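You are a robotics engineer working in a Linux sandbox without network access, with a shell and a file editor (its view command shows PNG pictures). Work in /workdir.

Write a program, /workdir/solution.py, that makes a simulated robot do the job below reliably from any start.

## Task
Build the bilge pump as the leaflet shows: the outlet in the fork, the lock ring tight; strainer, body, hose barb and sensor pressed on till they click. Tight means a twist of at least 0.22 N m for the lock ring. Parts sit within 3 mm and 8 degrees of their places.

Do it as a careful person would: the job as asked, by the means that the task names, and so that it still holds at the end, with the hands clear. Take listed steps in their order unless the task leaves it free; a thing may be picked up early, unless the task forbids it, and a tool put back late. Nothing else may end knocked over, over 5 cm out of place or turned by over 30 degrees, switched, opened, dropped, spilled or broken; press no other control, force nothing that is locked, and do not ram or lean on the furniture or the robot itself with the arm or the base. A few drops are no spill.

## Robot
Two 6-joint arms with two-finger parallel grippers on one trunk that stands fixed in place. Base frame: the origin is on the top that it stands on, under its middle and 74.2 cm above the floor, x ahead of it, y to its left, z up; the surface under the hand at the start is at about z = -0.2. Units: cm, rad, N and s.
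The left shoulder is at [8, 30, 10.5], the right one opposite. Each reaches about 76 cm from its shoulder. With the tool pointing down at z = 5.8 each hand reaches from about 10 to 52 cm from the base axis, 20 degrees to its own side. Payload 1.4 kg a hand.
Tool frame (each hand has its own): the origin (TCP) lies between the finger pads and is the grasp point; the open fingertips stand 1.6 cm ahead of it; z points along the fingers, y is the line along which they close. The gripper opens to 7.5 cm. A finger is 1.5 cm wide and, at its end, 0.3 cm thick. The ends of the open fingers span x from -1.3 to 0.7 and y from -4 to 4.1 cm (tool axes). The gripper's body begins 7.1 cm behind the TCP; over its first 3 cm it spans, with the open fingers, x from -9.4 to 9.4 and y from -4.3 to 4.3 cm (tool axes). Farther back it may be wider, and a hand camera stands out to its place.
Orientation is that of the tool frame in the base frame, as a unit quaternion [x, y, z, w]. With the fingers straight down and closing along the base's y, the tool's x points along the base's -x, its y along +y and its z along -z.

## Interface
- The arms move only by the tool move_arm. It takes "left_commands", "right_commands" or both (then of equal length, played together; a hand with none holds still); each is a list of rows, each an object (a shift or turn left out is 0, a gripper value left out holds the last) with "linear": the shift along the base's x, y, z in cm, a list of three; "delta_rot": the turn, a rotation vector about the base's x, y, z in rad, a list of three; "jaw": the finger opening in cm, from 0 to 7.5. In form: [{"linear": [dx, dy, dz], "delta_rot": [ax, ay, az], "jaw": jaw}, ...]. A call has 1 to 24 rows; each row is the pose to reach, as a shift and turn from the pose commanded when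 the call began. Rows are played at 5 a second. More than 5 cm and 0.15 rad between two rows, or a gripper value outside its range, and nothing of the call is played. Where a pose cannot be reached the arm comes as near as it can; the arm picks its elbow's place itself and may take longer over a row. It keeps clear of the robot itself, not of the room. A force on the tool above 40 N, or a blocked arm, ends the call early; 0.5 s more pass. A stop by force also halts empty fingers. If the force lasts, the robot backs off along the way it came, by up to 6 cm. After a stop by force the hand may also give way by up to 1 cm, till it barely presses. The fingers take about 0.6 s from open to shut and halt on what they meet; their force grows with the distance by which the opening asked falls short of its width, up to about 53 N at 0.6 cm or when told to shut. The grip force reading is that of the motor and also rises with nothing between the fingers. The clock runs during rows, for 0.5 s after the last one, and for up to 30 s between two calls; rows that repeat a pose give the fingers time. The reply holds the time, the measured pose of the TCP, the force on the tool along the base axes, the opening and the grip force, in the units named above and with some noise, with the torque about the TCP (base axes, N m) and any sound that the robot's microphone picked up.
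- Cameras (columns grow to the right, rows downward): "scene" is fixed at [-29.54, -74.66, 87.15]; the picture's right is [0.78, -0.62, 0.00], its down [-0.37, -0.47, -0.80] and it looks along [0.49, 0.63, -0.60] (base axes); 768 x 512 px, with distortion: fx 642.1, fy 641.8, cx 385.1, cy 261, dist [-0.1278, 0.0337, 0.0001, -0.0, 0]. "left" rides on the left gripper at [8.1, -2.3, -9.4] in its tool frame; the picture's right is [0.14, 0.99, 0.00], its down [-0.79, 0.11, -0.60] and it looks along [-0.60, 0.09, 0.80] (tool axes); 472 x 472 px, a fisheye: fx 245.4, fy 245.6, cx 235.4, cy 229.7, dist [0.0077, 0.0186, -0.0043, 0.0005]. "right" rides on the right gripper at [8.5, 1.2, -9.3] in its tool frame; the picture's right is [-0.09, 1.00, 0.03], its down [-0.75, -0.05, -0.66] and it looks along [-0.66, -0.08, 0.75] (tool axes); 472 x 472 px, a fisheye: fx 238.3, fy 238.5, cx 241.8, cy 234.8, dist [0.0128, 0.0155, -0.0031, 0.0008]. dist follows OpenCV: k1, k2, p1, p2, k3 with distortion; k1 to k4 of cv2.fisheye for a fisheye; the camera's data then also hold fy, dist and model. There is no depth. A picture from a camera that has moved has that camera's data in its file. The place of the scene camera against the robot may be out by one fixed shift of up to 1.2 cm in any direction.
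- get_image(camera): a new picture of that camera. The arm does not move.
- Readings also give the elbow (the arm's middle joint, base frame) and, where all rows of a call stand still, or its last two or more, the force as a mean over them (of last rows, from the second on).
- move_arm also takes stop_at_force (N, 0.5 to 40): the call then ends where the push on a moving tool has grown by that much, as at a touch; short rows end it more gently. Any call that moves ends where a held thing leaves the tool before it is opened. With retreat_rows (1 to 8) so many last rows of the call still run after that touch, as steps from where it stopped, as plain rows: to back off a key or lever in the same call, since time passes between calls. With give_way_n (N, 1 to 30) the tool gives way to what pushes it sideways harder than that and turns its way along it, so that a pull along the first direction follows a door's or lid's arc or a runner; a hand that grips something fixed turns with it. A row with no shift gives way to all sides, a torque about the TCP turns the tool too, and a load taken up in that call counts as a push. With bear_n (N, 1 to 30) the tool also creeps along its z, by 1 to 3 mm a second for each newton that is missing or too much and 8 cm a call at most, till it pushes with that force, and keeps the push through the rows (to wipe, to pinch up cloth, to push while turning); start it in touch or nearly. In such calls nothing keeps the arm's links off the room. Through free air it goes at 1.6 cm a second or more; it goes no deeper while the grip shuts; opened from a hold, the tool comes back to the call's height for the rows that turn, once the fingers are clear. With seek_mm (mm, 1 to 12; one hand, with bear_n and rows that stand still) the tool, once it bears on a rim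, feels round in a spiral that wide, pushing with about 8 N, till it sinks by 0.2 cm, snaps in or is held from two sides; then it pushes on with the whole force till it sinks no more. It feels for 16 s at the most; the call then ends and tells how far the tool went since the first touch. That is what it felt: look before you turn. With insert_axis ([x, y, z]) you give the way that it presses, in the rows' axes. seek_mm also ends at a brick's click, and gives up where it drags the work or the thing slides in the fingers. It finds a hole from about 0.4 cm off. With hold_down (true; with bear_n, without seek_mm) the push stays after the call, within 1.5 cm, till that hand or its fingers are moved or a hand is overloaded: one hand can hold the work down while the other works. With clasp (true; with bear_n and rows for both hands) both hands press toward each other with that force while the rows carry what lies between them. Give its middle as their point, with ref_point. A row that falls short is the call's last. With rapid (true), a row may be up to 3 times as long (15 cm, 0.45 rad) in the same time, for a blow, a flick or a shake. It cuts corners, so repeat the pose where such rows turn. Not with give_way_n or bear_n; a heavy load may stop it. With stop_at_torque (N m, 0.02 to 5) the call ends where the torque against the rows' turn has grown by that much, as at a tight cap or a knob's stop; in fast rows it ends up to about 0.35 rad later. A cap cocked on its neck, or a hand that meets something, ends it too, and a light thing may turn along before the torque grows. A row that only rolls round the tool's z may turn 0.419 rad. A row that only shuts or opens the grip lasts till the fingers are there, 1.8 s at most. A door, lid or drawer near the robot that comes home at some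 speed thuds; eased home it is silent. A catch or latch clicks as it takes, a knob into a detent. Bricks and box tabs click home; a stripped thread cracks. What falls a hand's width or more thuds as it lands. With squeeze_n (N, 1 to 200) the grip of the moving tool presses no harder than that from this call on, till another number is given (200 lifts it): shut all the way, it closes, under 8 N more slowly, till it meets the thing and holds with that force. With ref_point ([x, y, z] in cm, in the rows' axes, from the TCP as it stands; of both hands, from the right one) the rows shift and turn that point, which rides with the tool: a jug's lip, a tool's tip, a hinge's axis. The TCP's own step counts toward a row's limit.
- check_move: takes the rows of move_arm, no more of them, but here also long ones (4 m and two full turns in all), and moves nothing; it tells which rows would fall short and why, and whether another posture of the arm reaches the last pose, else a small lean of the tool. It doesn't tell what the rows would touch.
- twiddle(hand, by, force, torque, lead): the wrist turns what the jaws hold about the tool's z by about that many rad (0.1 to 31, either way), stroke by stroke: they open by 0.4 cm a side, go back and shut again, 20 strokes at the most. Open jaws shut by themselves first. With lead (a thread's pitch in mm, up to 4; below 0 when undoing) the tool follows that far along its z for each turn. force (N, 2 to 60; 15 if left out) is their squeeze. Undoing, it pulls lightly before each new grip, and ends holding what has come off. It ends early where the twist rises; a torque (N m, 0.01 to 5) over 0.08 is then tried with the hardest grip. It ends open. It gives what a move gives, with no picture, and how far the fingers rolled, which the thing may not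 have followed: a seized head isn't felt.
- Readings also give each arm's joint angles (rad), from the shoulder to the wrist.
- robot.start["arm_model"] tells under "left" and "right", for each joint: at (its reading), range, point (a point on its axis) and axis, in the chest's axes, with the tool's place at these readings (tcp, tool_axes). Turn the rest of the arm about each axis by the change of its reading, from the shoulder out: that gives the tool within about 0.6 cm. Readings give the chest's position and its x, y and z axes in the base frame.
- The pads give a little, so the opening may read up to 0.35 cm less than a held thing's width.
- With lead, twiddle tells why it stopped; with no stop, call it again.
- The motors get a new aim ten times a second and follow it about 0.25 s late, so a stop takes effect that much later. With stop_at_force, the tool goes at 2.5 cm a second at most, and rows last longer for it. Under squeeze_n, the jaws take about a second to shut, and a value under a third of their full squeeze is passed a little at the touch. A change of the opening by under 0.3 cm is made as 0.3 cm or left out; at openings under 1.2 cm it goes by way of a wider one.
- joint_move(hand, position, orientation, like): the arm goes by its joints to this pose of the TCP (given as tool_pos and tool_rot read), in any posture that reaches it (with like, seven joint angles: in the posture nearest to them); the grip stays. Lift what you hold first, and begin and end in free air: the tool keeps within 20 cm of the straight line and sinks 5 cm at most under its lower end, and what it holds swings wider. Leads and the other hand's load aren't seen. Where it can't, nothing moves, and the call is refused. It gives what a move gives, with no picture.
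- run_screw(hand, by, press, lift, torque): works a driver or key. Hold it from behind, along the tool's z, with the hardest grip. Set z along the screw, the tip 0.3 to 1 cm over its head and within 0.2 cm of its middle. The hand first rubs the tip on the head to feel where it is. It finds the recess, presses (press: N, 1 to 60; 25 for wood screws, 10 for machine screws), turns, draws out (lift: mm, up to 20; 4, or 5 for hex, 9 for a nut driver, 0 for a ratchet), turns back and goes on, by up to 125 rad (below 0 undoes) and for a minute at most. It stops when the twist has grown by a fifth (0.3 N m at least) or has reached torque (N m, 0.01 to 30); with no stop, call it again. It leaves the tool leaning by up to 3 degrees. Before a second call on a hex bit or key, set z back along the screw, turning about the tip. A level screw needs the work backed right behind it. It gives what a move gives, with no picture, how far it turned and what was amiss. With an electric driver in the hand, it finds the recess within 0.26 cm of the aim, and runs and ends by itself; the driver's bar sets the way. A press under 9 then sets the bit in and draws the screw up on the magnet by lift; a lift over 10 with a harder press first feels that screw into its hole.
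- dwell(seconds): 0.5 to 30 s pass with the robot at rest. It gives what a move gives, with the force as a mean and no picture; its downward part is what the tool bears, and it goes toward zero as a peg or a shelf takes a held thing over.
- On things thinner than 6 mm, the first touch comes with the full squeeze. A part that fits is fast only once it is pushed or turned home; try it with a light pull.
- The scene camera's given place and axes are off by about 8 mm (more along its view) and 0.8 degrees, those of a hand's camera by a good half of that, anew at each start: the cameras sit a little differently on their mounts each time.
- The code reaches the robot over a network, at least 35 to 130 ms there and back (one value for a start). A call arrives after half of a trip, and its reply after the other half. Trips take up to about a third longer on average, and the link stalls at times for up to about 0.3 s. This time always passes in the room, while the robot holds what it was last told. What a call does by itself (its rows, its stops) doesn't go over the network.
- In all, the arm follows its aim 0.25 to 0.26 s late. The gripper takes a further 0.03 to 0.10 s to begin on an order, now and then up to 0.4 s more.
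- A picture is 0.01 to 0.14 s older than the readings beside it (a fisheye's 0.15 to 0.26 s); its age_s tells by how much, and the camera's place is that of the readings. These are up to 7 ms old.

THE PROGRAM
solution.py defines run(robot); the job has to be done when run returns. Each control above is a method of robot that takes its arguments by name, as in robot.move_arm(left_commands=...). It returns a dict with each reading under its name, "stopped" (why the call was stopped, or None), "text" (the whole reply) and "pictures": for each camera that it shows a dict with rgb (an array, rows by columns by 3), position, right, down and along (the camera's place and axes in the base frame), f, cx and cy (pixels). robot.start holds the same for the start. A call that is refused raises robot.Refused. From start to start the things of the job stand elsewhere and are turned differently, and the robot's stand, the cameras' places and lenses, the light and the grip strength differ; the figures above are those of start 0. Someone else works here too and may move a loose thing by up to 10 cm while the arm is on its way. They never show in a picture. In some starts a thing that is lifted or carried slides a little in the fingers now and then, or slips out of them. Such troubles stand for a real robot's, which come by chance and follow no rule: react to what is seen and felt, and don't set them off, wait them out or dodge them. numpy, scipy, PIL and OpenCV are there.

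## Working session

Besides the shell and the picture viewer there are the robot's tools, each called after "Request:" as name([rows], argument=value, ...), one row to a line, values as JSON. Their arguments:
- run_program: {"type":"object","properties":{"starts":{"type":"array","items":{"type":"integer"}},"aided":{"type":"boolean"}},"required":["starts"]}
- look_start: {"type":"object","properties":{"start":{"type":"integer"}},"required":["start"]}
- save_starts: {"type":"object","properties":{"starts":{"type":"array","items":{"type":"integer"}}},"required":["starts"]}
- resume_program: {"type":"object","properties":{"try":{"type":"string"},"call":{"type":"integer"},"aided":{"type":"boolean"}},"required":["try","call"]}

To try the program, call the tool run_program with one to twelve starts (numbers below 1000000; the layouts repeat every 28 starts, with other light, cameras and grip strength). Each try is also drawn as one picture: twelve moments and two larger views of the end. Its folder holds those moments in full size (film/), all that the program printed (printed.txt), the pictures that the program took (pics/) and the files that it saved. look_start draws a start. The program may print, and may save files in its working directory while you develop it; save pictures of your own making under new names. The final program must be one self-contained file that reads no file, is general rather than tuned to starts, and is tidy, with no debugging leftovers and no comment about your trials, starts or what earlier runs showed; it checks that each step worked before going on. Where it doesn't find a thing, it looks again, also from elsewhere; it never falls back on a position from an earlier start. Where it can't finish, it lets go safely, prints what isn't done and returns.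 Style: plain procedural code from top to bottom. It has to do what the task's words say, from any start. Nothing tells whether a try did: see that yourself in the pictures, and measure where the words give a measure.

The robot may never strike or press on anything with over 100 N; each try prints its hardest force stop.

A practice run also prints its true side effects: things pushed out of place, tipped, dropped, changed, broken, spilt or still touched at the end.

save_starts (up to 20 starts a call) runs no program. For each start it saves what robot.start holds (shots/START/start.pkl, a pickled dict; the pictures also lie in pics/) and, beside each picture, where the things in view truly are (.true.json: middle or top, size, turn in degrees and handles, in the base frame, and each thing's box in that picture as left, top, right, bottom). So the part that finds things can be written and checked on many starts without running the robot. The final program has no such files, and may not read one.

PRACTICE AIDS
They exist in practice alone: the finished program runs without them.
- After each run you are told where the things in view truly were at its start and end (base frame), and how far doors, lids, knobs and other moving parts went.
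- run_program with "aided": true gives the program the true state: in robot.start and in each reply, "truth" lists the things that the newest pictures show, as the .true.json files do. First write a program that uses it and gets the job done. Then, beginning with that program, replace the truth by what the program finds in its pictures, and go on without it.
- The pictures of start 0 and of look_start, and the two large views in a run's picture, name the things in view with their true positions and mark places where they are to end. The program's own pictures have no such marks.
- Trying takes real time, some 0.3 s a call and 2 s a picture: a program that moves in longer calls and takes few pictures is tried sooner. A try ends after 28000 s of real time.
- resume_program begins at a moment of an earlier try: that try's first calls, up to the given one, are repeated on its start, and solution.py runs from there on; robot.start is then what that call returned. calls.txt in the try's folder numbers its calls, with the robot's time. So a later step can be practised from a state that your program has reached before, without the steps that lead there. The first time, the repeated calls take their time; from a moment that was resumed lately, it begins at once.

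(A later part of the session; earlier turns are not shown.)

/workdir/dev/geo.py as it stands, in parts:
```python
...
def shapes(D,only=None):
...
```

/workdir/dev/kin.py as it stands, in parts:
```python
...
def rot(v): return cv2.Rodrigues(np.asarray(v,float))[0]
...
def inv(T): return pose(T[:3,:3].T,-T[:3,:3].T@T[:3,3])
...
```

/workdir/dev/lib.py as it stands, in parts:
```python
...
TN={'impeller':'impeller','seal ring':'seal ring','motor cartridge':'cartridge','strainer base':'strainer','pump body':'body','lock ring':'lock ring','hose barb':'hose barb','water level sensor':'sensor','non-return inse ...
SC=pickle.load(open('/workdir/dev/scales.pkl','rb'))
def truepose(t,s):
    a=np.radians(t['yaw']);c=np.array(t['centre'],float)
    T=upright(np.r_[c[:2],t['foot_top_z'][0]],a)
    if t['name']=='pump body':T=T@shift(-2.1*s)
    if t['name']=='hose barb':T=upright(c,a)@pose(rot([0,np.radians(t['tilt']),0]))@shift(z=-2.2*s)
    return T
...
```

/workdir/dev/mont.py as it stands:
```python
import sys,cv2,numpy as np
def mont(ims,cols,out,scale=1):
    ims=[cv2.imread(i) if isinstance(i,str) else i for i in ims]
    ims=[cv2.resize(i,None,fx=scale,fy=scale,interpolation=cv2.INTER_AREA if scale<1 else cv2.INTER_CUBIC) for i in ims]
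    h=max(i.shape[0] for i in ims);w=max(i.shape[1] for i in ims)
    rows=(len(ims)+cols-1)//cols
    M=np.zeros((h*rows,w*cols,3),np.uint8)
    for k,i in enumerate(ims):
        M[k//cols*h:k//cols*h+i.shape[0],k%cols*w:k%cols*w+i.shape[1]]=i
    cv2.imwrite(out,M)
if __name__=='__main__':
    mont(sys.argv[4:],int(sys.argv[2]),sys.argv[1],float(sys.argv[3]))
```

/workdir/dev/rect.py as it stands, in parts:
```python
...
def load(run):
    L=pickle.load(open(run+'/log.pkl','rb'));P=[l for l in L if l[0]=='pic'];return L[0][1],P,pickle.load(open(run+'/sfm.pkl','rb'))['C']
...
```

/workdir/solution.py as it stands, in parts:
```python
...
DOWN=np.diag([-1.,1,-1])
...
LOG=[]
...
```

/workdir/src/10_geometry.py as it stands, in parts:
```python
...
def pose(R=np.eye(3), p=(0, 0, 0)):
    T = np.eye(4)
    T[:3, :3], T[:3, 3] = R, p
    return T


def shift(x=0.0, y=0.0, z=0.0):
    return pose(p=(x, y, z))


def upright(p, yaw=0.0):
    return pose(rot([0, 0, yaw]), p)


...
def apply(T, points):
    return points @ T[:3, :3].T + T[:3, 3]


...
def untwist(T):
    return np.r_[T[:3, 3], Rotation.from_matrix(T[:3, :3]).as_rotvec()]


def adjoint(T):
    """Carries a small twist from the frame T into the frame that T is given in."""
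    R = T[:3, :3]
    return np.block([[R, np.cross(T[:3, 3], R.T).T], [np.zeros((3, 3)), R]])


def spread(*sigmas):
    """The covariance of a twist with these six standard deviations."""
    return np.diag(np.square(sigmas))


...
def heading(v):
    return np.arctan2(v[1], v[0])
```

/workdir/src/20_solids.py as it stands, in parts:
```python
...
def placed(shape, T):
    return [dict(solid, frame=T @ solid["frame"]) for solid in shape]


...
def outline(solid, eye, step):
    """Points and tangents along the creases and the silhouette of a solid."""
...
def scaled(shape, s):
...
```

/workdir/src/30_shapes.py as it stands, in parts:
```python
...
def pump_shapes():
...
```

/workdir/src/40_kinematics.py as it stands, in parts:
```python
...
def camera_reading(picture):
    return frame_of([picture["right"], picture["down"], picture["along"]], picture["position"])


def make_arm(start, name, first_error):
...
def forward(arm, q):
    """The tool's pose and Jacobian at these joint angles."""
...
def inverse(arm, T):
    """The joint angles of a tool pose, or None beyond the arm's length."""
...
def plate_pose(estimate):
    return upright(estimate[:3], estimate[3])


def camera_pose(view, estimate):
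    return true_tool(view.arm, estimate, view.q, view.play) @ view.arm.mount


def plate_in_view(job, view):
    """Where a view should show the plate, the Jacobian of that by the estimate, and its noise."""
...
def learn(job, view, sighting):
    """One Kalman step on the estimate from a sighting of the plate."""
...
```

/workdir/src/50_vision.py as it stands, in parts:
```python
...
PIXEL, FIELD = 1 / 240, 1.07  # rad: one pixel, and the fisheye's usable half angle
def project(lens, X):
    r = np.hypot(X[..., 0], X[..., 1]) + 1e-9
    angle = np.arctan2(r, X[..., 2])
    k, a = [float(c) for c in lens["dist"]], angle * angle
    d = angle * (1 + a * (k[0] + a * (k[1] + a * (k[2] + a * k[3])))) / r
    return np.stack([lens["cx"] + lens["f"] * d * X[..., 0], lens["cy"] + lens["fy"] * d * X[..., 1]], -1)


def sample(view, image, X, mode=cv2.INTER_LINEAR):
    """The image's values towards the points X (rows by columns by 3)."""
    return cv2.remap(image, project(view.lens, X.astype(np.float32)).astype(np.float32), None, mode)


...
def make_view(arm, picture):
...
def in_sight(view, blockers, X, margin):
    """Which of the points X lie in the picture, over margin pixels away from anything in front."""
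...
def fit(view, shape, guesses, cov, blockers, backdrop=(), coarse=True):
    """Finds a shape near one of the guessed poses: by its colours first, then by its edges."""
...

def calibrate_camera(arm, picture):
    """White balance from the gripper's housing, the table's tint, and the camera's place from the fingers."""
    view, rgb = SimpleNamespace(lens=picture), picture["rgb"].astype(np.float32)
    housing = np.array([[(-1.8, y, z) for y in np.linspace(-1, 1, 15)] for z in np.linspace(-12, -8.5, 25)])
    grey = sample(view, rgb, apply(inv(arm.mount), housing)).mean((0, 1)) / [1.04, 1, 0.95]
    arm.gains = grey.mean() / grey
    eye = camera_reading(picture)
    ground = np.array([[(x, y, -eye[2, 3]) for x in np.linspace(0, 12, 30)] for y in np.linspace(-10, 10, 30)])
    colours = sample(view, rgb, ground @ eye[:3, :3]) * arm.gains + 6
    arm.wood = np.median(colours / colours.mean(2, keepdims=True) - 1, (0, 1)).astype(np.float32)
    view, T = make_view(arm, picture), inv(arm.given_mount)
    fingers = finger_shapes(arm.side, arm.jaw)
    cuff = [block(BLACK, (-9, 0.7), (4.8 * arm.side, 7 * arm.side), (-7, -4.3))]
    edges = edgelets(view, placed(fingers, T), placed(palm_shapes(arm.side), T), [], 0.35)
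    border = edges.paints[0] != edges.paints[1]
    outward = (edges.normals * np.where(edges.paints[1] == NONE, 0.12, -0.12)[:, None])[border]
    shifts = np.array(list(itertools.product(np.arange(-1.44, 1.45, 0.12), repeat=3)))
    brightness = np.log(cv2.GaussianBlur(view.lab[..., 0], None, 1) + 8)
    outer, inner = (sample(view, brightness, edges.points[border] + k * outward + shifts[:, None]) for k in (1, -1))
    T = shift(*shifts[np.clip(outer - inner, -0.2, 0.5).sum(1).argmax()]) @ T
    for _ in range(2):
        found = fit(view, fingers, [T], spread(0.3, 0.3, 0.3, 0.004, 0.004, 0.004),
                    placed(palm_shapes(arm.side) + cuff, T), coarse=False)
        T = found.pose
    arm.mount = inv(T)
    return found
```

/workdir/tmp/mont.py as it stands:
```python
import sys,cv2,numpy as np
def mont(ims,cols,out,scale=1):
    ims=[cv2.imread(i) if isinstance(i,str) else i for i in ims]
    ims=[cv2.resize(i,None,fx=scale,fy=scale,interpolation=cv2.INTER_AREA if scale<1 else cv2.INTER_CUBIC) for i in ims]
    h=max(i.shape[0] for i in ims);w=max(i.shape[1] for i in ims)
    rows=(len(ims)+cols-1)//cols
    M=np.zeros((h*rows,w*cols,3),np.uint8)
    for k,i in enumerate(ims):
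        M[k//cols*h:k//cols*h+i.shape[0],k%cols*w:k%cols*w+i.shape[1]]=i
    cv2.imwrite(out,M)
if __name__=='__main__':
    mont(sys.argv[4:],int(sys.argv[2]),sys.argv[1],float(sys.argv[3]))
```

View /workdir/tmp/m1.png

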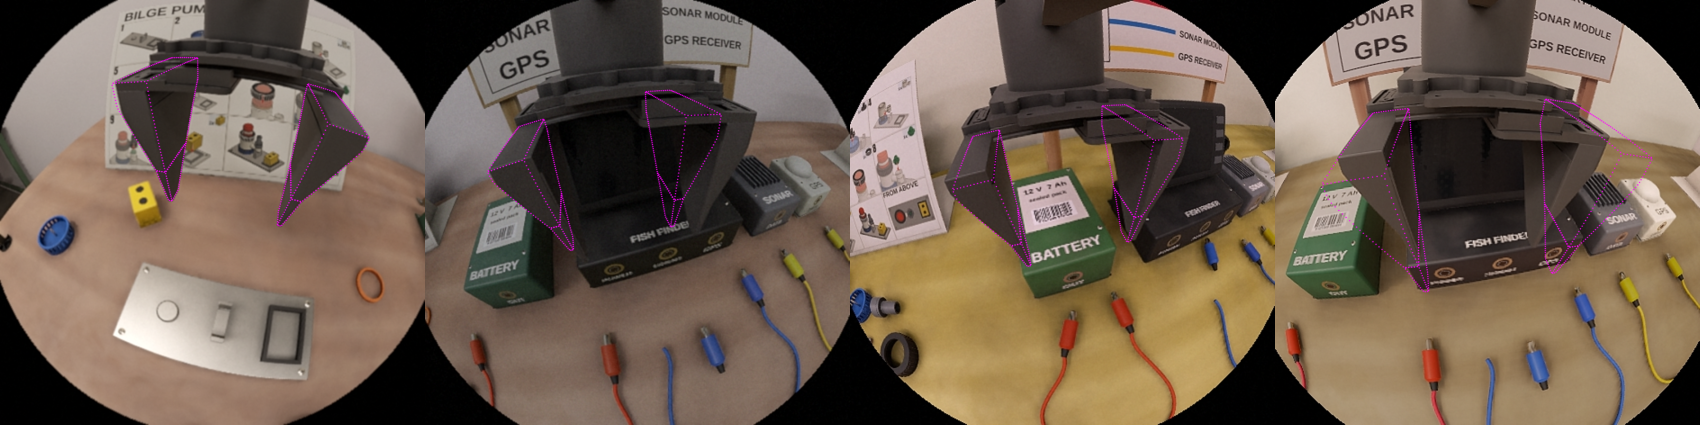

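```bash
cd /workdir && python3 - <<'E'
s=open('src/50_vision.py').read()
a=s.index("def calibrate_camera");b=s.index("    view, T = make_view(arm, picture)")
s=s[:a]+'''def calibrate_camera(arm, pictures):
    """White balance from the gripper's housing, the table's tint, and the camera's place from the fingers."""
    def colours(picture, X):
        return sample(SimpleNamespace(lens=picture), picture["rgb"].astype(np.float32), X).reshape(-1, 3)

    picture = dict(pictures[0], rgb=np.mean([p["rgb"] for p in pictures], 0))
    housing = np.array([[(-1.8, y, z) for y in np.linspace(-1, 1, 15)] for z in np.linspace(-12, -8.5, 25)])
    grey = colours(picture, apply(inv(arm.mount), housing)).mean(0) / [1.04, 1, 0.95]
    arm.gains = grey.mean() / grey
    below = np.array([[(x, y, -1) for x in np.linspace(-0.7, 0.7, 30)] for y in np.linspace(-0.7, 0.7, 30)])
    ground = np.vstack([colours(p, below @ camera_reading(p)[:3, :3]) for p in pictures]) * arm.gains + 6
    ground = ground[ground.max(1) > 50]
    arm.wood = np.median(ground / ground.mean(1, keepdims=True) - 1, 0).astype(np.float32)
'''+s[b:]
open('src/50_vision.py','w').write(s)
E
cat >> src/30_shapes.py <<'E'
# How each thing looks from above: its paint, the inner and outer radius of its patch, the height
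# of that patch, and into how many different headings it has to be turned to be recognised.
LOOKS = {"plate": (STEEL, 0, 7, 0.5, 12), "strainer": (BLUE, 0, 3, 1.2, 1), "impeller": (BLACK, 0, 1.6, 0.8, 1),
         "body": (WHITE, 0, 3.4, 3, 12), "seal ring": (ORANGE, 2, 2.8, 0.3, 1), "cartridge": (RED, 0, 2.5, 4.3, 1),
         "lock ring": (BLACK, 1.5, 3, 1.3, 1), "insert": (GREEN, 0, 1.1, 1.2, 1), "hose barb": (GREY, 0, 1.9, 1.4, 1),
         "sensor": (YELLOW, 0, 2.5, 2.4, 7)}


E
cat > src/60_scene.py <<'E'
# ---------------------------------------------------------------- finding things on the table

CELL = 0.4
GRID = np.stack(np.meshgrid(np.arange(-10, 75, CELL), np.arange(-65, 80, CELL), [0.0], indexing="ij"), -1)[:, :, 0]


def set_scale(job):
    job.scale = np.exp(job.estimate[4])
    job.shapes = {name: scaled(shape, job.scale) for name, shape in pump_shapes().items()}


def solids_of(job, names, T=np.eye(4)):
    return [solid for name in names for solid in placed(job.shapes[name], T @ job.places[name])]


def resting(job, name, tilt):
    """The pose of a part that rests with this tilt at the origin of the table."""
    R = pose(rot([0, tilt, 0]))
    if not tilt:
        return R
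    points = np.vstack([outline(solid, np.array([0, 99.0, 0]), 0.2)[0] for solid in placed(job.shapes[name], R)])
    return shift(-(points[:, 0].min() + points[:, 0].max()) / 2, 0, -points[:, 2].min()) @ R


def on_grid(job, view, image, height):
    """A picture laid on the table's grid at this height, and the weight of each cell."""
    X = apply(inv(camera_pose(view, job.estimate)), GRID + [0, 0, job.estimate[2] + height]).astype(np.float32)
    if not hasattr(view, "open"):
        view.open = np.ones(image.shape, np.float32)
        for solid in view.hand:
            ends = apply(solid["frame"], solid["edges"])
            dots = (ends[:, 0] + np.linspace(0, 1, 12)[:, None, None] * (ends[:, 1] - ends[:, 0])).reshape(-1, 3)
            cv2.fillConvexPoly(view.open, cv2.convexHull(project(view.lens, dots).astype(np.int32)), 0)
        view.open = cv2.erode(view.open, np.ones((7, 7)))
    distance = np.linalg.norm(X, axis=2)
    values = sample(view, np.dstack([image / np.float32(255), view.open]), X)
    return values[..., 0], values[..., 1] * (X[..., 2] > np.cos(FIELD) * distance) * (30 / distance) ** 3


def patches(job, name, views, count):
    """The likeliest places of a thing, by its paint."""
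    paint, inner, outer, height, _ = LOOKS[name]
    layers = [on_grid(job, view, view.paints[paint], height) for view in views]
    total, weight = sum(v * w for v, w in layers), sum(w for _, w in layers)
    steps = np.arange(-int((1.6 * outer + 1.5) / CELL), int((1.6 * outer + 1.5) / CELL) + 1) * CELL
    r = np.hypot(*np.meshgrid(steps, steps))

    def mean_over(mask):
        kernel = (mask / mask.sum()).astype(np.float32)
        return cv2.filter2D(total, -1, kernel) / (cv2.filter2D(weight, -1, kernel) + 0.05)

    response = mean_over((r >= inner) & (r <= outer)) - mean_over((r < inner - 0.6) | (r > outer + 0.8) & (r <= steps[-1]))
    found = []
    while len(found) < count and response.max() > 0.06:
        found.append(GRID.reshape(-1, 3)[response.argmax()] + [0, 0, job.estimate[2]])
        response[np.linalg.norm(GRID[..., :2] - found[-1][:2], axis=2) < outer + 1.5] = 0
    return found


def fit_on_table(job, view, name, spot, tilt, sigma, others=()):
    """Fits a part that rests near this spot; the result's place is given in the base frame."""
    eye, rest = camera_pose(view, job.estimate), resting(job, name, tilt)
    count = 12 if tilt else LOOKS[name][4]
    guesses = [inv(eye) @ upright(spot, 2 * np.pi * i / count) @ rest for i in range(count)]
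    A = adjoint(inv(rest))
    cov = A @ spread(sigma, sigma, 0.2, 0.01, 0.06 if tilt else 0.01, 0.2 if count > 1 else 1e-3) @ A.T
    found = fit(view, job.shapes[name], guesses, cov, view.hand + solids_of(job, others, inv(eye)))
    found.place = eye @ found.pose
    return found


def sight_plate(job, view):
    """Fits the plate with all that is built on it, learns from it, and returns the sighting or None."""
    T, J, noise = plate_in_view(job, view)
    cov = J @ job.cov @ J.T + noise
    shape = job.shapes["plate"] + [solid for name, seat in job.built.items() for solid in placed(job.shapes[name], seat)]
    blockers = view.hand + solids_of(job, job.places, inv(camera_pose(view, job.estimate)))
    found = fit(view, shape, [T], 2 * cov, blockers)
    if found.count < 80 or found.colour < 0.3 or found.edges < 0.4:
        return None
    learn(job, view, found)
    return found


def find_plate(job, views):
    """Finds the plate and calibrates both arms on it."""
    trials = []
    for view in views:
        eye = camera_pose(view, job.estimate)
        for spot in patches(job, "plate", [view], 2):
            guesses = [inv(eye) @ upright(spot, yaw) @ shift(-5.5) for yaw in np.arange(12) * np.pi / 6]
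            A = adjoint(shift(5.5))
            found = fit(view, job.shapes["plate"], guesses, A @ spread(2, 1.2, 1.2, 0.04, 0.04, 0.2) @ A.T, view.hand)
            trials.append((found.score * found.seen, view, eye @ found.pose, found))
    score, view, T, found = max(trials, key=lambda trial: trial[0], default=(0, None, None, None))
    if score < 0.15:
        return False
    job.estimate[:4] = np.r_[T[:2, 3], job.estimate[2], heading(T[:3, 0])]
    learn(job, view, found)
    return True


def find_part(job, name, views, tilts):
    """The best place of a part that these views agree on, or None."""
    best, place = 0.12, None
    others = [other for other in job.places if other != name]
    for spot in patches(job, name, views, 3):
        around = spot + LOOKS[name][2] * np.array([(1, 0, 0), (-1, 0, 0), (0, 1, 0), (0, -1, 0), (0, 0, 1)])
        ranked = []
        for view in views:
            eye = inv(camera_pose(view, job.estimate))
            seen = in_sight(view, view.hand + solids_of(job, others, eye), apply(eye, around), 2).mean()
            ranked.append((seen ** 2 / np.linalg.norm(apply(eye, spot)), view))
        ranked = [view for merit, view in sorted(ranked, key=lambda pair: -pair[0])[:2] if merit > 0.008]
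        for tilt in tilts if ranked else ():
            fits = [fit_on_table(job, view, name, spot, tilt, 0.8, others) for view in ranked]
            score = np.mean([found.score for found in fits])
            debug("find", name, spot.round(1), tilt, [(round(f.colour, 2), round(f.edges, 2), f.count) for f in fits])
            if score > best:
                best, place = score, max(fits, key=lambda found: found.score).place
    return place


E
cat >> dev/lib.py <<'E'
DBG=[]
def debug(*a):DBG.append(a)
E
cat > dev/t1.py <<'E'
exec(open('dev/lib.py').read())
np.set_printoptions(legacy='1.25')
def setup(s,run='010'):
    L=pickle.load(open(f'runs/{run}_start{s}/log.pkl','rb'));st=L[0][1];L=[l for l in L if l[0]=='pic']
    job=SimpleNamespace(arms=[make_arm(st,'left',5),make_arm(st,'right',35)],places={},built={},estimate=np.zeros(65),cov=np.diag(np.r_[5,5,.8,.3,.04,ERROR_SIGMAS.ravel(),ERROR_SIGMAS.ravel()]**2))
    job.estimate[[2,4]]=-.4,-.02;set_scale(job);views=[]
    for arm in job.arms:
        P=[l[3] for l in L if l[1]==arm.name];f=calibrate_camera(arm,P);views+=[make_view(arm,p) for p in P]
    truth={TN[t['name']]:t for l in L for t in l[5] if t['name'] in TN}
    t0=time.time();ok=find_plate(job,[views[i] for i in(0,1,10)]);t1=time.time()
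    mid=apply(plate_pose(job.estimate),np.array([5.5,0,0]));o=[]
    for v in sorted(views,key=lambda v:-in_sight(v,v.hand,apply(plate_in_view(job,v)[0],np.array([(x,y,0) for x in range(-5,17,3) for y in(-5,0,5)],float)),3).mean()/np.linalg.norm(camera_pose(v,job.estimate)[:3,3]-mid)):
        f=sight_plate(job,v);o.append('-' if f is None else '%.2f/%.2f'%(f.colour,f.edges));set_scale(job)
    print(s,ok,job.estimate[:4],round(job.scale,3),'true',round(SC[s%28]*.97,3),truth['body']['foot_top_z'][0],np.sqrt(np.diag(job.cov)[:5]),'t %.1f %.1f'%(t1-t0,time.time()-t1),*o)
    return job,views,truth
if __name__=='__main__':
  for s in map(int,sys.argv[1:]):
    job,views,truth=setup(s);t0=time.time()
    for name in ['body','cartridge','sensor','strainer','lock ring','seal ring','hose barb','impeller','insert']:
        DBG.clear();T=find_part(job,name,views,[1.76,0] if name=='hose barb' else [0])
        if T is not None:job.places[name]=T
        U=truepose(truth[name],job.scale);sc=[round(float(np.mean([c*e for c,e,n in d[-1]])),2) for d in DBG]
        e=None if T is None else (T-U)[:3,3]
        if T is None or np.linalg.norm(e)>.9 or max(sc)<.3 or sorted(sc+[0])[-2]>.6*max(sc) or os.environ.get('V'):print('   ',name,e,sc,DBG[int(np.argmax(sc))][-1] if sc else '')
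    print('   t',round(time.time()-t0,1))
E
export OMP_NUM_THREADS=1; (python3 dev/t1.py 0 1 2 3 4 5 > tmp/o1 2>&1 & python3 dev/t1.py 6 7 8 9 10 11 > tmp/o2 2>&1; wait); cat tmp/o1 tmp/o2
```

```text
0 True [31.014 16.559 -0.047 -1.521] 0.949 true 0.958 -0.2 [0.386 0.406 0.432 0.01  0.005] t 1.3 1.9 0.89/0.69 0.90/0.69 0.87/0.64 0.85/0.63 0.90/0.67 0.86/0.64 0.90/0.76 0.89/0.80 0.88/0.63 0.86/0.64 0.81/0.72 - - - - - - -
    body [ 0.113 -1.009  0.314] [0.04, 0.38, 0.08] [(0.66, 0.66, 199), (0.52, 0.62, 158)]
    cartridge [-0.047 -0.527  0.416] [0.61, 0.54, 0.03] [(0.74, 0.86, 144), (0.74, 0.78, 149)]
    strainer [ 0.148 -1.095  0.142] [0.35, 0.03, 0.03] [(0.47, 0.71, 132), (0.49, 0.73, 125)]
    insert [ 0.736 -0.789  0.072] [0.45, 0.1, 0.09] [(0.49, 0.8, 41), (0.62, 0.82, 36)]
   t 3.4
1 True [29.881  5.51  -0.44  -1.468] 0.995 true 1.009 -0.5 [0.342 0.38  0.419 0.009 0.005] t 1.3 2.0 0.85/0.75 0.72/0.66 0.91/0.76 0.79/0.76 0.69/0.67 0.82/0.72 0.79/0.68 0.82/0.76 0.85/0.74 0.81/0.74 0.88/0.61 0.77/0.73 0.74/0.66 0.87/0.74 - - - -
    body None [0.05, 0.04] [(0.28, 0.24, 177), (0.11, 0.29, 109)]
    cartridge [-0.898 -0.484  0.025] [0.69, 0.03, 0.02] [(0.9, 0.82, 141), (0.78, 0.83, 153)]
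    sensor [-0.884 -0.576  0.044] [0.62, 0.05, 0.06] [(0.77, 0.79, 166), (0.76, 0.82, 144)]
    strainer [-1.026 -0.416  0.522] [0.4, 0.04, 0.0] [(0.47, 0.8, 165), (0.54, 0.77, 166)]
    lock ring [-1.009 -0.388  0.199] [0.43, 0.12] [(0.44, 0.84, 146), (0.62, 0.79, 144)]
    seal ring [-1.051 -0.373  0.011] [0.58, 0.01, 0.06] [(0.68, 0.86, 75), (0.66, 0.86, 75)]
    hose barb [-1.021 -0.291  0.205] [0.61, 0.14, 0.1, 0.08, 0.13, 0.06] [(0.94, 0.7, 78), (0.89, 0.64, 91)]
    impeller [-0.917 -0.35  -0.051] [0.83, 0.13, 0.07] [(0.97, 0.87, 78), (0.95, 0.85, 76)]
    insert [-1.028 -0.587  0.037] [0.76, 0.13, 0.11] [(0.91, 0.81, 39), (0.92, 0.85, 39)]
   t 3.1
2 True [34.65   2.665 -0.702 -1.58 ] 0.971 true 0.964 -0.7 [0.348 0.412 0.42  0.01  0.005] t 1.3 2.0 0.87/0.74 0.78/0.72 0.80/0.76 0.84/0.76 0.80/0.73 0.85/0.70 0.70/0.73 0.85/0.70 0.82/0.69 0.81/0.77 0.79/0.81 0.78/0.75 0.91/0.80 0.77/0.81 - - - -
    sensor [ 0.689 -0.213 -0.061] [0.21, 0.15, 0.09] [(0.27, 0.76, 108), (0.28, 0.78, 98)]
    strainer [ 1.145 -0.075 -0.124] [0.44, 0.04] [(0.57, 0.76, 135), (0.56, 0.81, 126)]
    impeller [ 1.184  0.327 -0.167] [0.79, 0.07, 0.11] [(0.95, 0.86, 69), (0.95, 0.8, 67)]
   t 3.3
3 True [32.874  3.348 -0.315 -1.601] 0.959 true 0.969 -0.2 [0.348 0.406 0.424 0.01  0.005] t 1.3 2.0 0.88/0.74 0.79/0.68 0.71/0.76 0.82/0.76 0.80/0.72 0.86/0.68 0.87/0.67 0.92/0.72 0.63/0.77 0.86/0.67 0.85/0.78 0.94/0.70 - 0.66/0.77 - - - -
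    body [-1.364  0.447 -0.04 ] [0.02, 0.47] [(0.72, 0.72, 226), (0.63, 0.68, 209)]
    cartridge [-0.863  0.047  0.265] [0.52, 0.02, 0.01] [(0.52, 0.81, 144), (0.74, 0.83, 139)]
    strainer [-1.172  0.488 -0.154] [0.39, 0.03, 0.04] [(0.54, 0.8, 119), (0.5, 0.71, 111)]
    lock ring [-1.551  0.259  0.163] [0.64, 0.06] [(0.71, 0.82, 147), (0.83, 0.83, 142)]
    seal ring [-1.157 -0.025  0.012] [0.88, 0.01, 0.0] [(0.94, 0.93, 111), (0.94, 0.95, 110)]
    impeller [-1.362  0.455 -0.217] [0.75, 0.06, 0.07] [(0.96, 0.77, 64), (0.96, 0.79, 60)]
    insert [-0.908  0.378 -0.165] [0.62, 0.07, 0.05] [(0.77, 0.81, 34), (0.76, 0.8, 35)]
   t 3.1
4 True [35.679 -3.723 -0.188 -1.674] 0.957 true 0.958 -0.2 [0.36  0.43  0.426 0.01  0.005] t 1.3 2.0 0.63/0.83 0.88/0.74 0.86/0.75 0.88/0.70 0.81/0.66 0.81/0.74 0.84/0.73 0.77/0.69 0.61/0.80 0.63/0.72 0.82/0.72 0.75/0.81 - - - - - -
    body None [0.03, 0.11, 0.04] [(0.43, 0.32, 154), (0.31, 0.25, 146)]
   t 3.3
5 True [31.705 14.392 -0.308 -1.5  ] 0.925 true 0.937 -0.4 [0.371 0.402 0.425 0.01  0.005] t 1.4 2.1 0.94/0.77 0.89/0.77 0.91/0.70 0.90/0.74 0.89/0.78 0.89/0.81 0.89/0.72 0.92/0.71 0.85/0.80 0.93/0.75 0.85/0.72 0.86/0.81 0.82/0.85 - - - - -
    body [-0.933  0.024  0.062] [0.03, 0.6, 0.03] [(0.77, 0.82, 227), (0.76, 0.75, 220)]
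    sensor [-1.109  0.215 -0.006] [0.45, 0.02, 0.03] [(0.76, 0.77, 146), (0.39, 0.83, 147)]
    lock ring [25.021 -5.433  0.167] [0.18, 0.02] [(0.44, 0.39, 128), (0.48, 0.4, 124)]
    seal ring [-1.145  0.081  0.186] [0.61, 0.04, 0.06] [(0.67, 0.91, 86), (0.65, 0.93, 84)]
   t 3.5
6 True [30.16   0.056 -0.335 -1.538] 0.992 true 1.003 -0.9 [0.338 0.378 0.417 0.009 0.004] t 1.3 2.0 0.69/0.78 0.78/0.74 0.79/0.69 0.76/0.73 0.83/0.67 0.78/0.77 0.55/0.81 0.77/0.75 0.77/0.74 0.79/0.66 0.73/0.80 0.86/0.74 0.80/0.74 0.80/0.74 - - - -
    body None [0.06, 0.05, 0.08] [(0.36, 0.23, 129)]
    cartridge [-0.111  0.198  0.437] [0.61, 0.61, 0.02] [(0.75, 0.81, 145), (0.74, 0.82, 142)]
    hose barb [-32.166 -22.694   0.824] [0.13, 0.05, 0.25, 0.18, 0.06, 0.02] [(0.43, 0.29, 105), (0.59, 0.65, 11)]
   t 2.9
7 True [31.801  8.373 -0.522 -1.493] 1.006 true 1.018 -0.5 [0.35  0.395 0.422 0.01  0.005] t 1.3 2.0 0.87/0.70 0.85/0.71 0.86/0.70 0.79/0.74 0.87/0.61 0.82/0.65 0.89/0.68 0.93/0.63 0.85/0.64 0.90/0.68 0.84/0.71 0.78/0.72 0.78/0.74 0.83/0.67 - - - -
    body [37.853 19.704  0.022] [0.09, 0.14, 0.06] [(0.51, 0.41, 144), (0.27, 0.26, 157)]
   t 3.4
8 True [36.414  9.942 -0.259 -1.706] 0.946 true 0.948 -0.4 [0.368 0.432 0.426 0.01  0.005] t 1.2 1.9 0.82/0.76 0.76/0.72 0.84/0.69 0.77/0.73 0.73/0.75 0.75/0.70 0.72/0.78 0.82/0.65 0.64/0.77 0.59/0.71 0.82/0.65 0.81/0.72 0.73/0.72 - - - - -
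    body None [0.03, 0.05, 0.1] [(0.31, 0.35, 136), (0.31, 0.3, 135)]
    sensor [-0.588 -0.623  0.314] [0.43, 0.03, 0.08] [(0.27, 0.74, 142), (0.89, 0.75, 130)]
   t 3.1
9 True [32.714 12.291 -1.037 -1.606] 0.926 true 0.926 -0.9 [0.381 0.416 0.441 0.01  0.005] t 1.3 1.9 0.85/0.66 0.85/0.67 0.81/0.80 0.84/0.83 0.81/0.65 0.76/0.61 0.73/0.68 0.80/0.61 0.58/0.64 0.84/0.69 0.81/0.64 - - - - - - -
    body None [0.04, 0.06, 0.09] [(0.28, 0.23, 188), (0.42, 0.29, 60)]
    cartridge [-2.419 -0.665 -0.21 ] [0.42, 0.05, 0.43] [(0.55, 0.82, 133), (0.49, 0.84, 128)]
    sensor [-1.843 -0.285 -0.079] [0.24, 0.04, 0.07] [(0.2, 0.75, 97), (0.39, 0.83, 93)]
    strainer [-1.696  0.125 -0.143] [0.45, 0.04, 0.03] [(0.56, 0.78, 147), (0.58, 0.8, 140)]
    lock ring [-2.21  -0.218 -0.067] [0.45, 0.18, 0.05] [(0.61, 0.84, 115), (0.46, 0.85, 114)]
    seal ring [-1.747 -0.706 -0.107] [0.47, 0.0] [(0.54, 0.79, 65), (0.64, 0.8, 61)]
    hose barb [-2.339  0.375 -0.265] [0.72, 0.23, 0.11, 0.05, 0.05, 0.05] [(0.91, 0.8, 96), (0.95, 0.74, 91)]
    impeller [-1.353  0.206 -0.314] [0.69, 0.07, 0.0] [(0.86, 0.82, 68), (0.9, 0.74, 65)]
    insert [-2.209 -0.671 -0.148] [0.74, 0.04, 0.05] [(0.88, 0.89, 32), (0.8, 0.86, 32)]
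   t 3.2
10 True [30.359 11.912 -0.196 -1.506] 0.955 true 0.969 -0.2 [0.357 0.388 0.418 0.01  0.005] t 1.3 2.1 0.91/0.77 0.90/0.71 0.84/0.79 0.92/0.68 0.81/0.83 0.91/0.70 0.86/0.77 0.89/0.75 0.93/0.68 0.88/0.73 0.89/0.72 0.83/0.80 0.77/0.87 0.82/0.80 - - - -
    body [-0.912  0.411 -0.045] [0.03, 0.48, 0.08] [(0.69, 0.74, 230), (0.69, 0.65, 213)]
    cartridge [-0.703  0.168  0.025] [0.51, 0.64, 0.03] [(0.8, 0.84, 155), (0.7, 0.86, 151)]
    lock ring [-0.9   0.56  0.02] [0.49, 0.17] [(0.58, 0.84, 141), (0.62, 0.78, 136)]
    seal ring [-1.031  0.469 -0.004] [0.67, 0.07, 0.05] [(0.73, 0.87, 81), (0.79, 0.9, 71)]
   t 3.6
11 True [33.514 32.963 -0.386 -1.553] 0.929 true 0.932 -0.2 [0.459 0.445 0.43  0.01  0.005] t 1.3 2.1 0.86/0.71 0.65/0.79 0.94/0.72 0.79/0.67 0.77/0.67 0.92/0.62 0.75/0.72 0.74/0.76 0.73/0.72 0.75/0.80 0.73/0.76 0.68/0.79 0.75/0.77 0.80/0.67 - - - -
    body None [0.05, 0.02] [(0.18, 0.13, 230), (0.36, 0.19, 101)]
    impeller [ 0.837  0.387 -0.265] [0.63, 0.0, 0.03] [(0.87, 0.75, 54), (0.85, 0.71, 52)]
   t 3.3
```

```bash
cd /workdir && cat > tmp/a.py <<'E'
__name__='x';exec(open('dev/t1.py').read())
ims=[]
for s,k in((1,0),(4,9),(6,1),(9,10)):
    job,views,truth=setup(s);v=views[k]
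    ims+=[(v.lens['rgb']*v.arm.gains).clip(0,255).astype(np.uint8)[::-1,::-1,::-1][170:]]+[np.dstack([v.paints[p] for p in ps])[::-1,::-1][170:] for ps in((WHITE,WHITE,BLACK),(NONE,YELLOW,ORANGE),(BLUE,GREEN,RED))]
mont(ims,4,'tmp/m1.png',1)
E
OMP_NUM_THREADS=1 python3 tmp/a.py >/dev/null
```

```text
(no output)
```

View /workdir/tmp/m1.png

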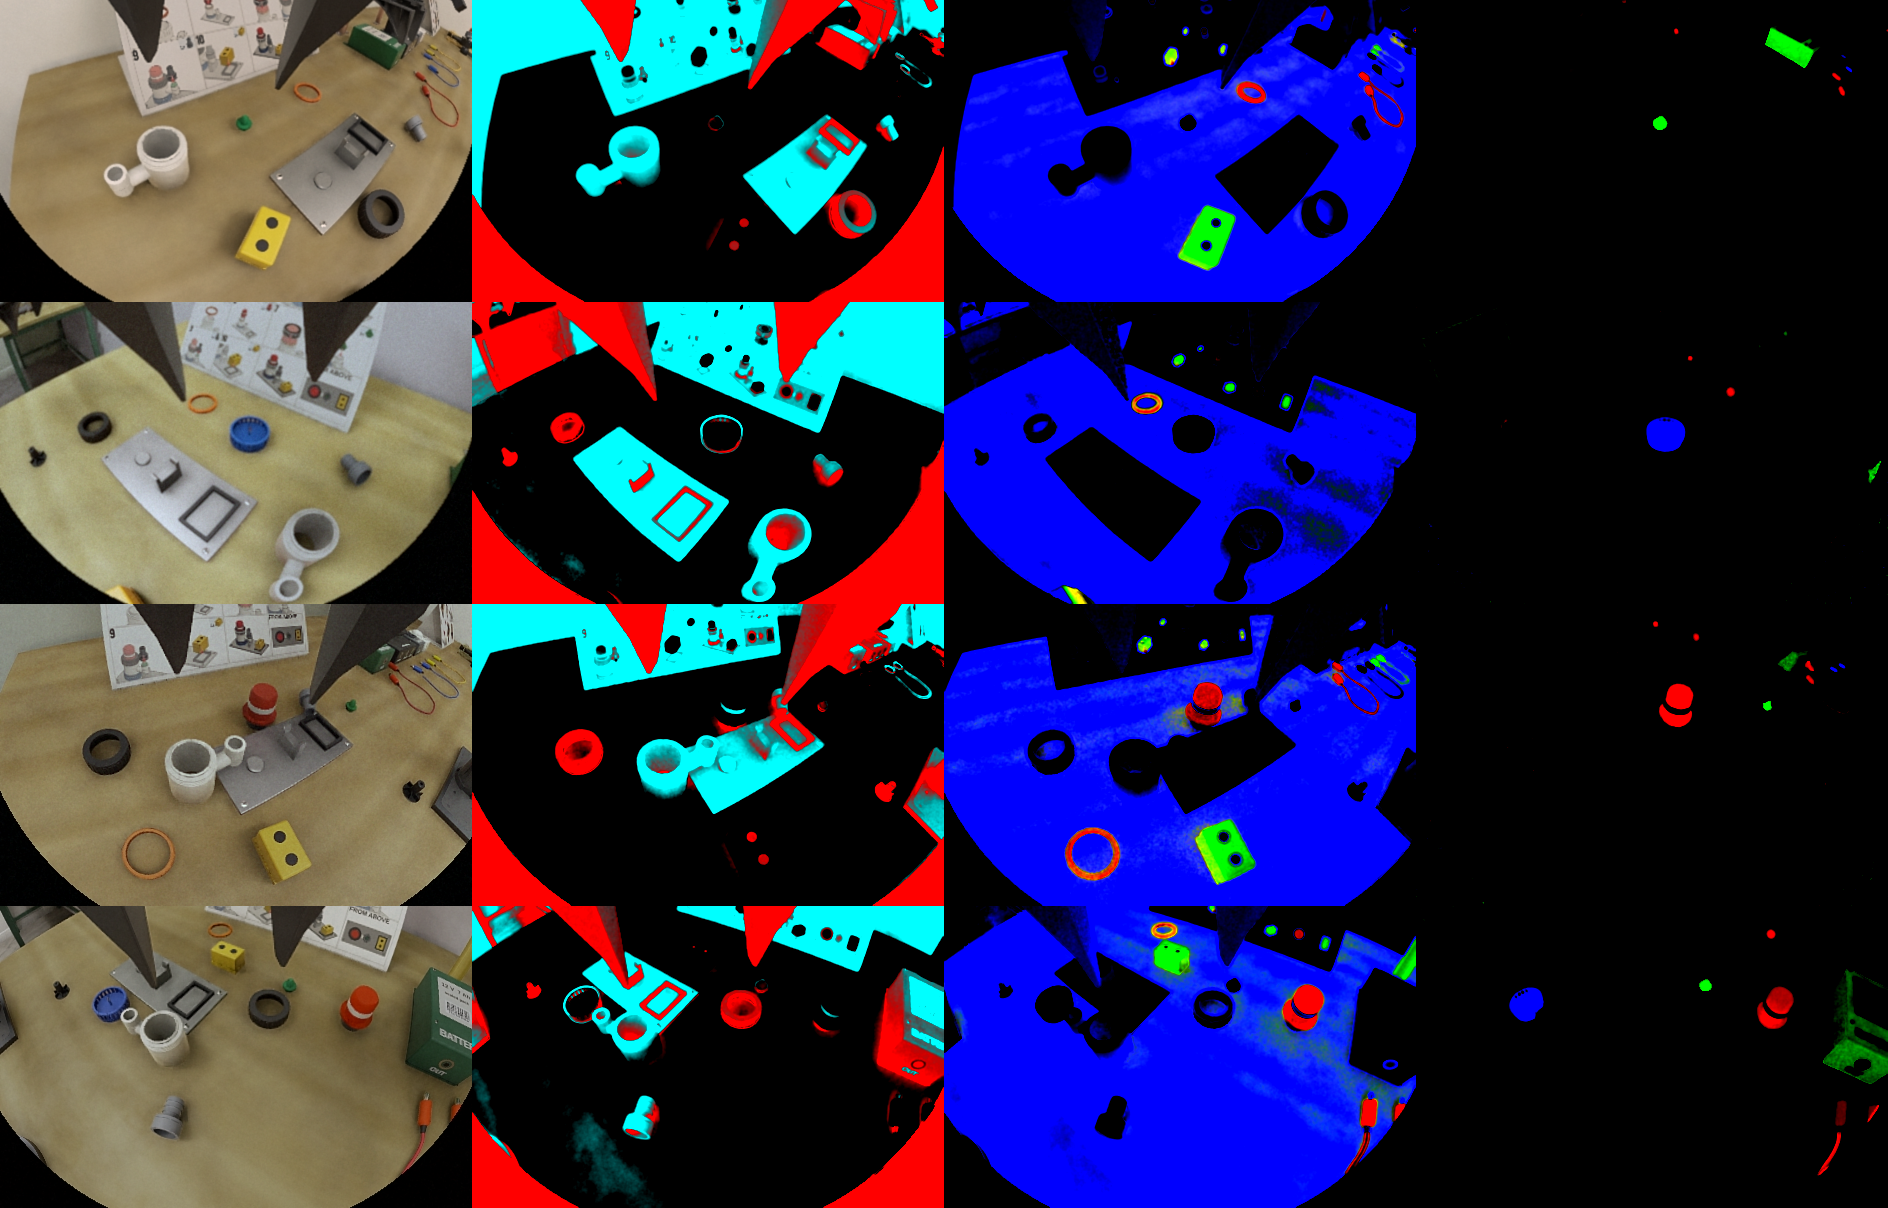

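```bash
cd /workdir && cat > tmp/a.py <<'E'
__name__='x';exec(open('dev/t1.py').read())
ims=[]
for s in(4,6):
    job,views,truth=setup(s)
    L=[[on_grid(job,v,v.lens['rgb'][...,c]*np.float32(v.arm.gains[c]),0) for v in views] for c in(2,1,0)]
    im=np.dstack([sum(v*w**2 for v,w in l)/(sum(w**2 for v,w in l)+1e-9) for l in L])*255
    l=[on_grid(job,v,v.paints[NONE],0) for v in views];fr=sum(v*w for v,w in l)/(sum(w for v,w in l)+1e-9)
    for im in(im,np.dstack([fr,fr,sum(w for v,w in l).clip(0,1)])*255):
        im=cv2.resize(im.clip(0,255).astype(np.uint8),None,fx=2.5,fy=2.5);im[::100//4*2*1,::3]=255;im[::3,31::50]=255
        ims.append(im[::-1,::-1])
mont(ims,2,'tmp/m1.png',1)
E
sed -i 's|im\[::100//4\*2\*1,::3\]=255;im\[::3,31::50\]=255|im[(np.arange(0,85,10)*6.25).astype(int),::3]=255;im[::3,(np.arange(5,145,10)*6.25).astype(int)]=255|' tmp/a.py; OMP_NUM_THREADS=1 python3 tmp/a.py >/dev/null
```

```text
(no output)
```

View /workdir/tmp/m1.png

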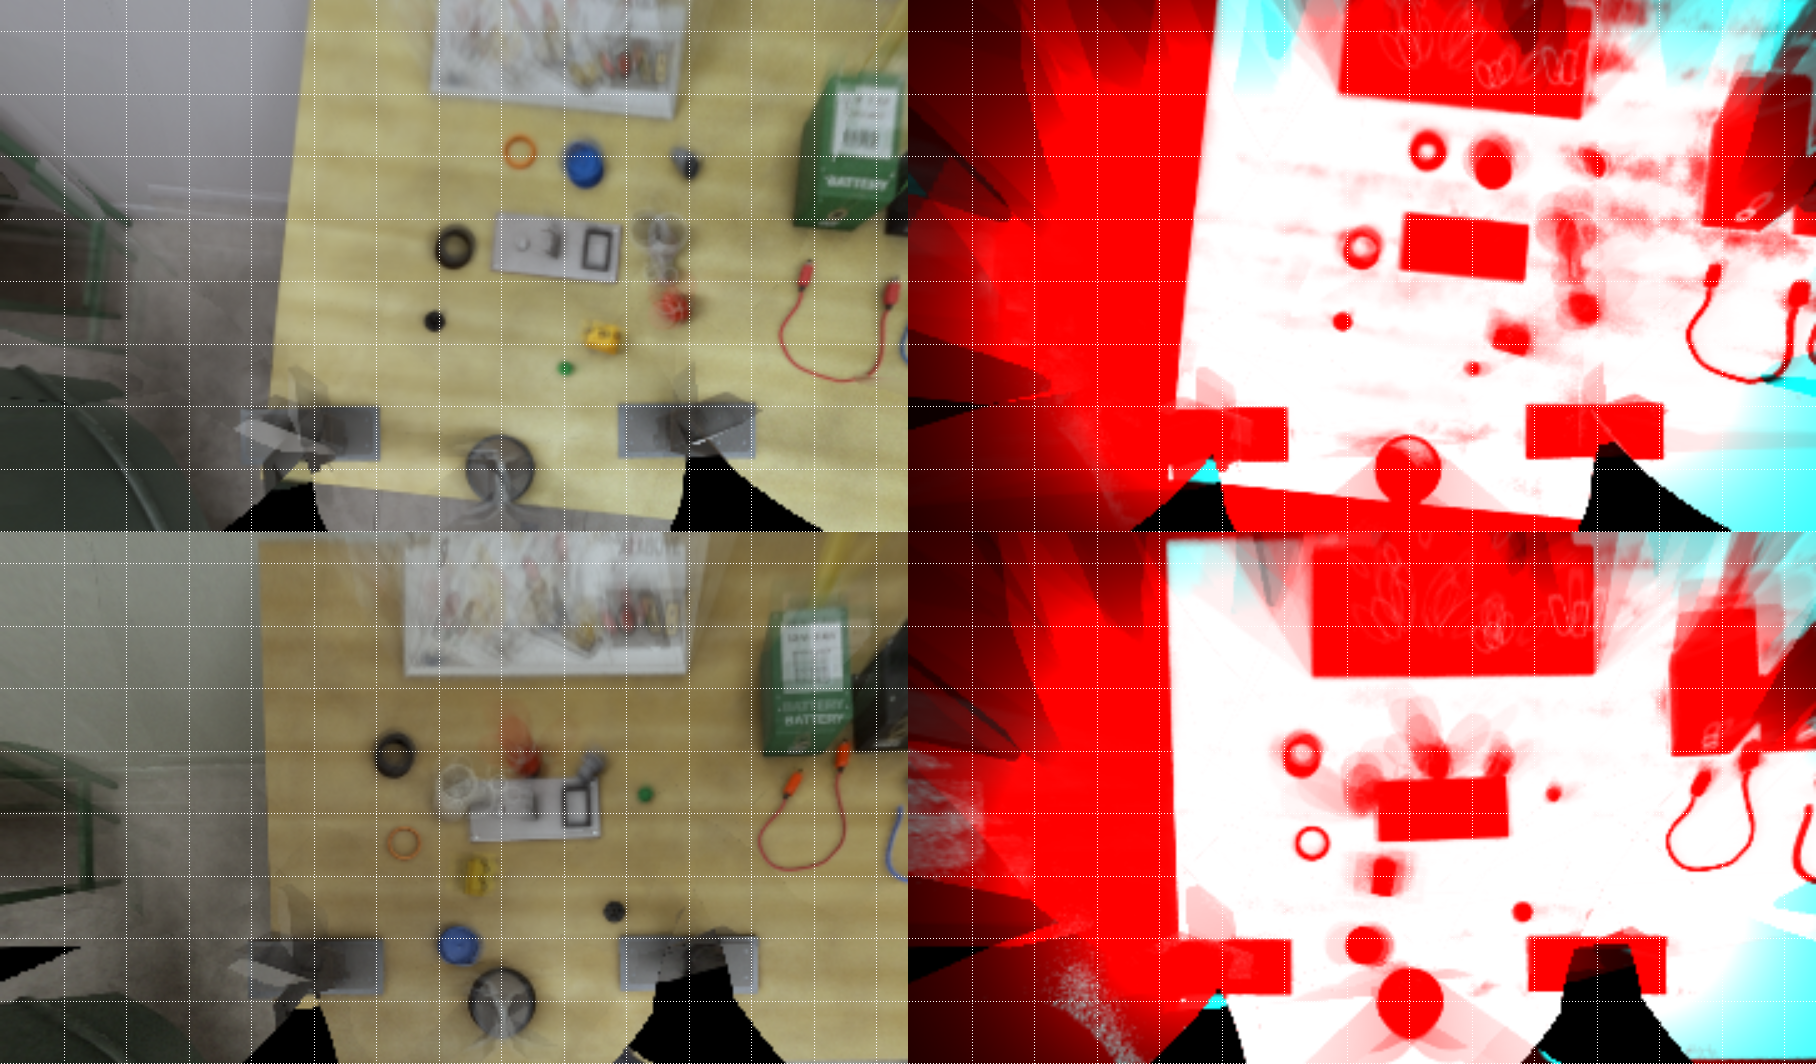

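```bash
cd /workdir
cat > dev/ex7.py <<'E'
import pickle
def run(robot):
    arms=[make_arm(robot.start,h,5) for h in('left','right')];LOG=[];rng=np.random.default_rng(1)
    def go(path,tag):
        kw={}
        for a in arms:
            T0=forward(a,a.aim)[0];kw[a.name+'_commands']=[{'linear':list(T[:3,3]-T0[:3,3]),'delta_rot':list(untwist(T@inv(T0))[3:])} for T in[forward(a,q)[0] for q in path]];a.aim=path[-1]
        r=robot.move_arm(**kw)
        for a in arms:
            q=np.array(r[a.name+'_joint angles'])[JOINTS];T,J=forward(a,q);a.q=q+np.linalg.pinv(J[:3])@(r[a.name+'_tool_pos']-T[:3,3])
        LOG.append((tag,np.array(path),[a.q for a in arms],{k:v for k,v in r.items() if k not in('text','truth')}))
    c=inverse(arms[0],pose(DOWN,(34,30,13)));go(np.linspace(arms[0].aim,c,8),'long');aim=c
    for k in range(12):
        q=c+(-1)**k*rng.uniform(.02,.04,6);go(np.linspace(aim,q,[3,8,16][k//4]),'long');aim=q
        if k%2:go([aim]*5,'still')
    for k in range(48):
        aim=aim+.003*(1 if k//12%2==0 else -1);go([aim],'creep')
    for k in range(50):
        q=c+rng.normal(size=6)*.012;go(np.linspace(aim,q,[2,4][k%2])[1:],'rand');aim=q
    B=np.array([.004,.015,.009,.011,.011,.008])
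    for k in range(10):
        aim=c+rng.normal(size=6)*.012;rep=1+k%2
        go([aim+B*a*(-1)**i for i,a in enumerate(np.linspace(2.2 if rep==1 else 1.5,.4,20//rep)) for _ in range(rep)]+[aim],'dither%d'%rep)
    pickle.dump(LOG,open('log.pkl','wb'))
E
cat src/00* src/10* src/40* dev/ex7.py > solution.py
```

```text
(no output)
```

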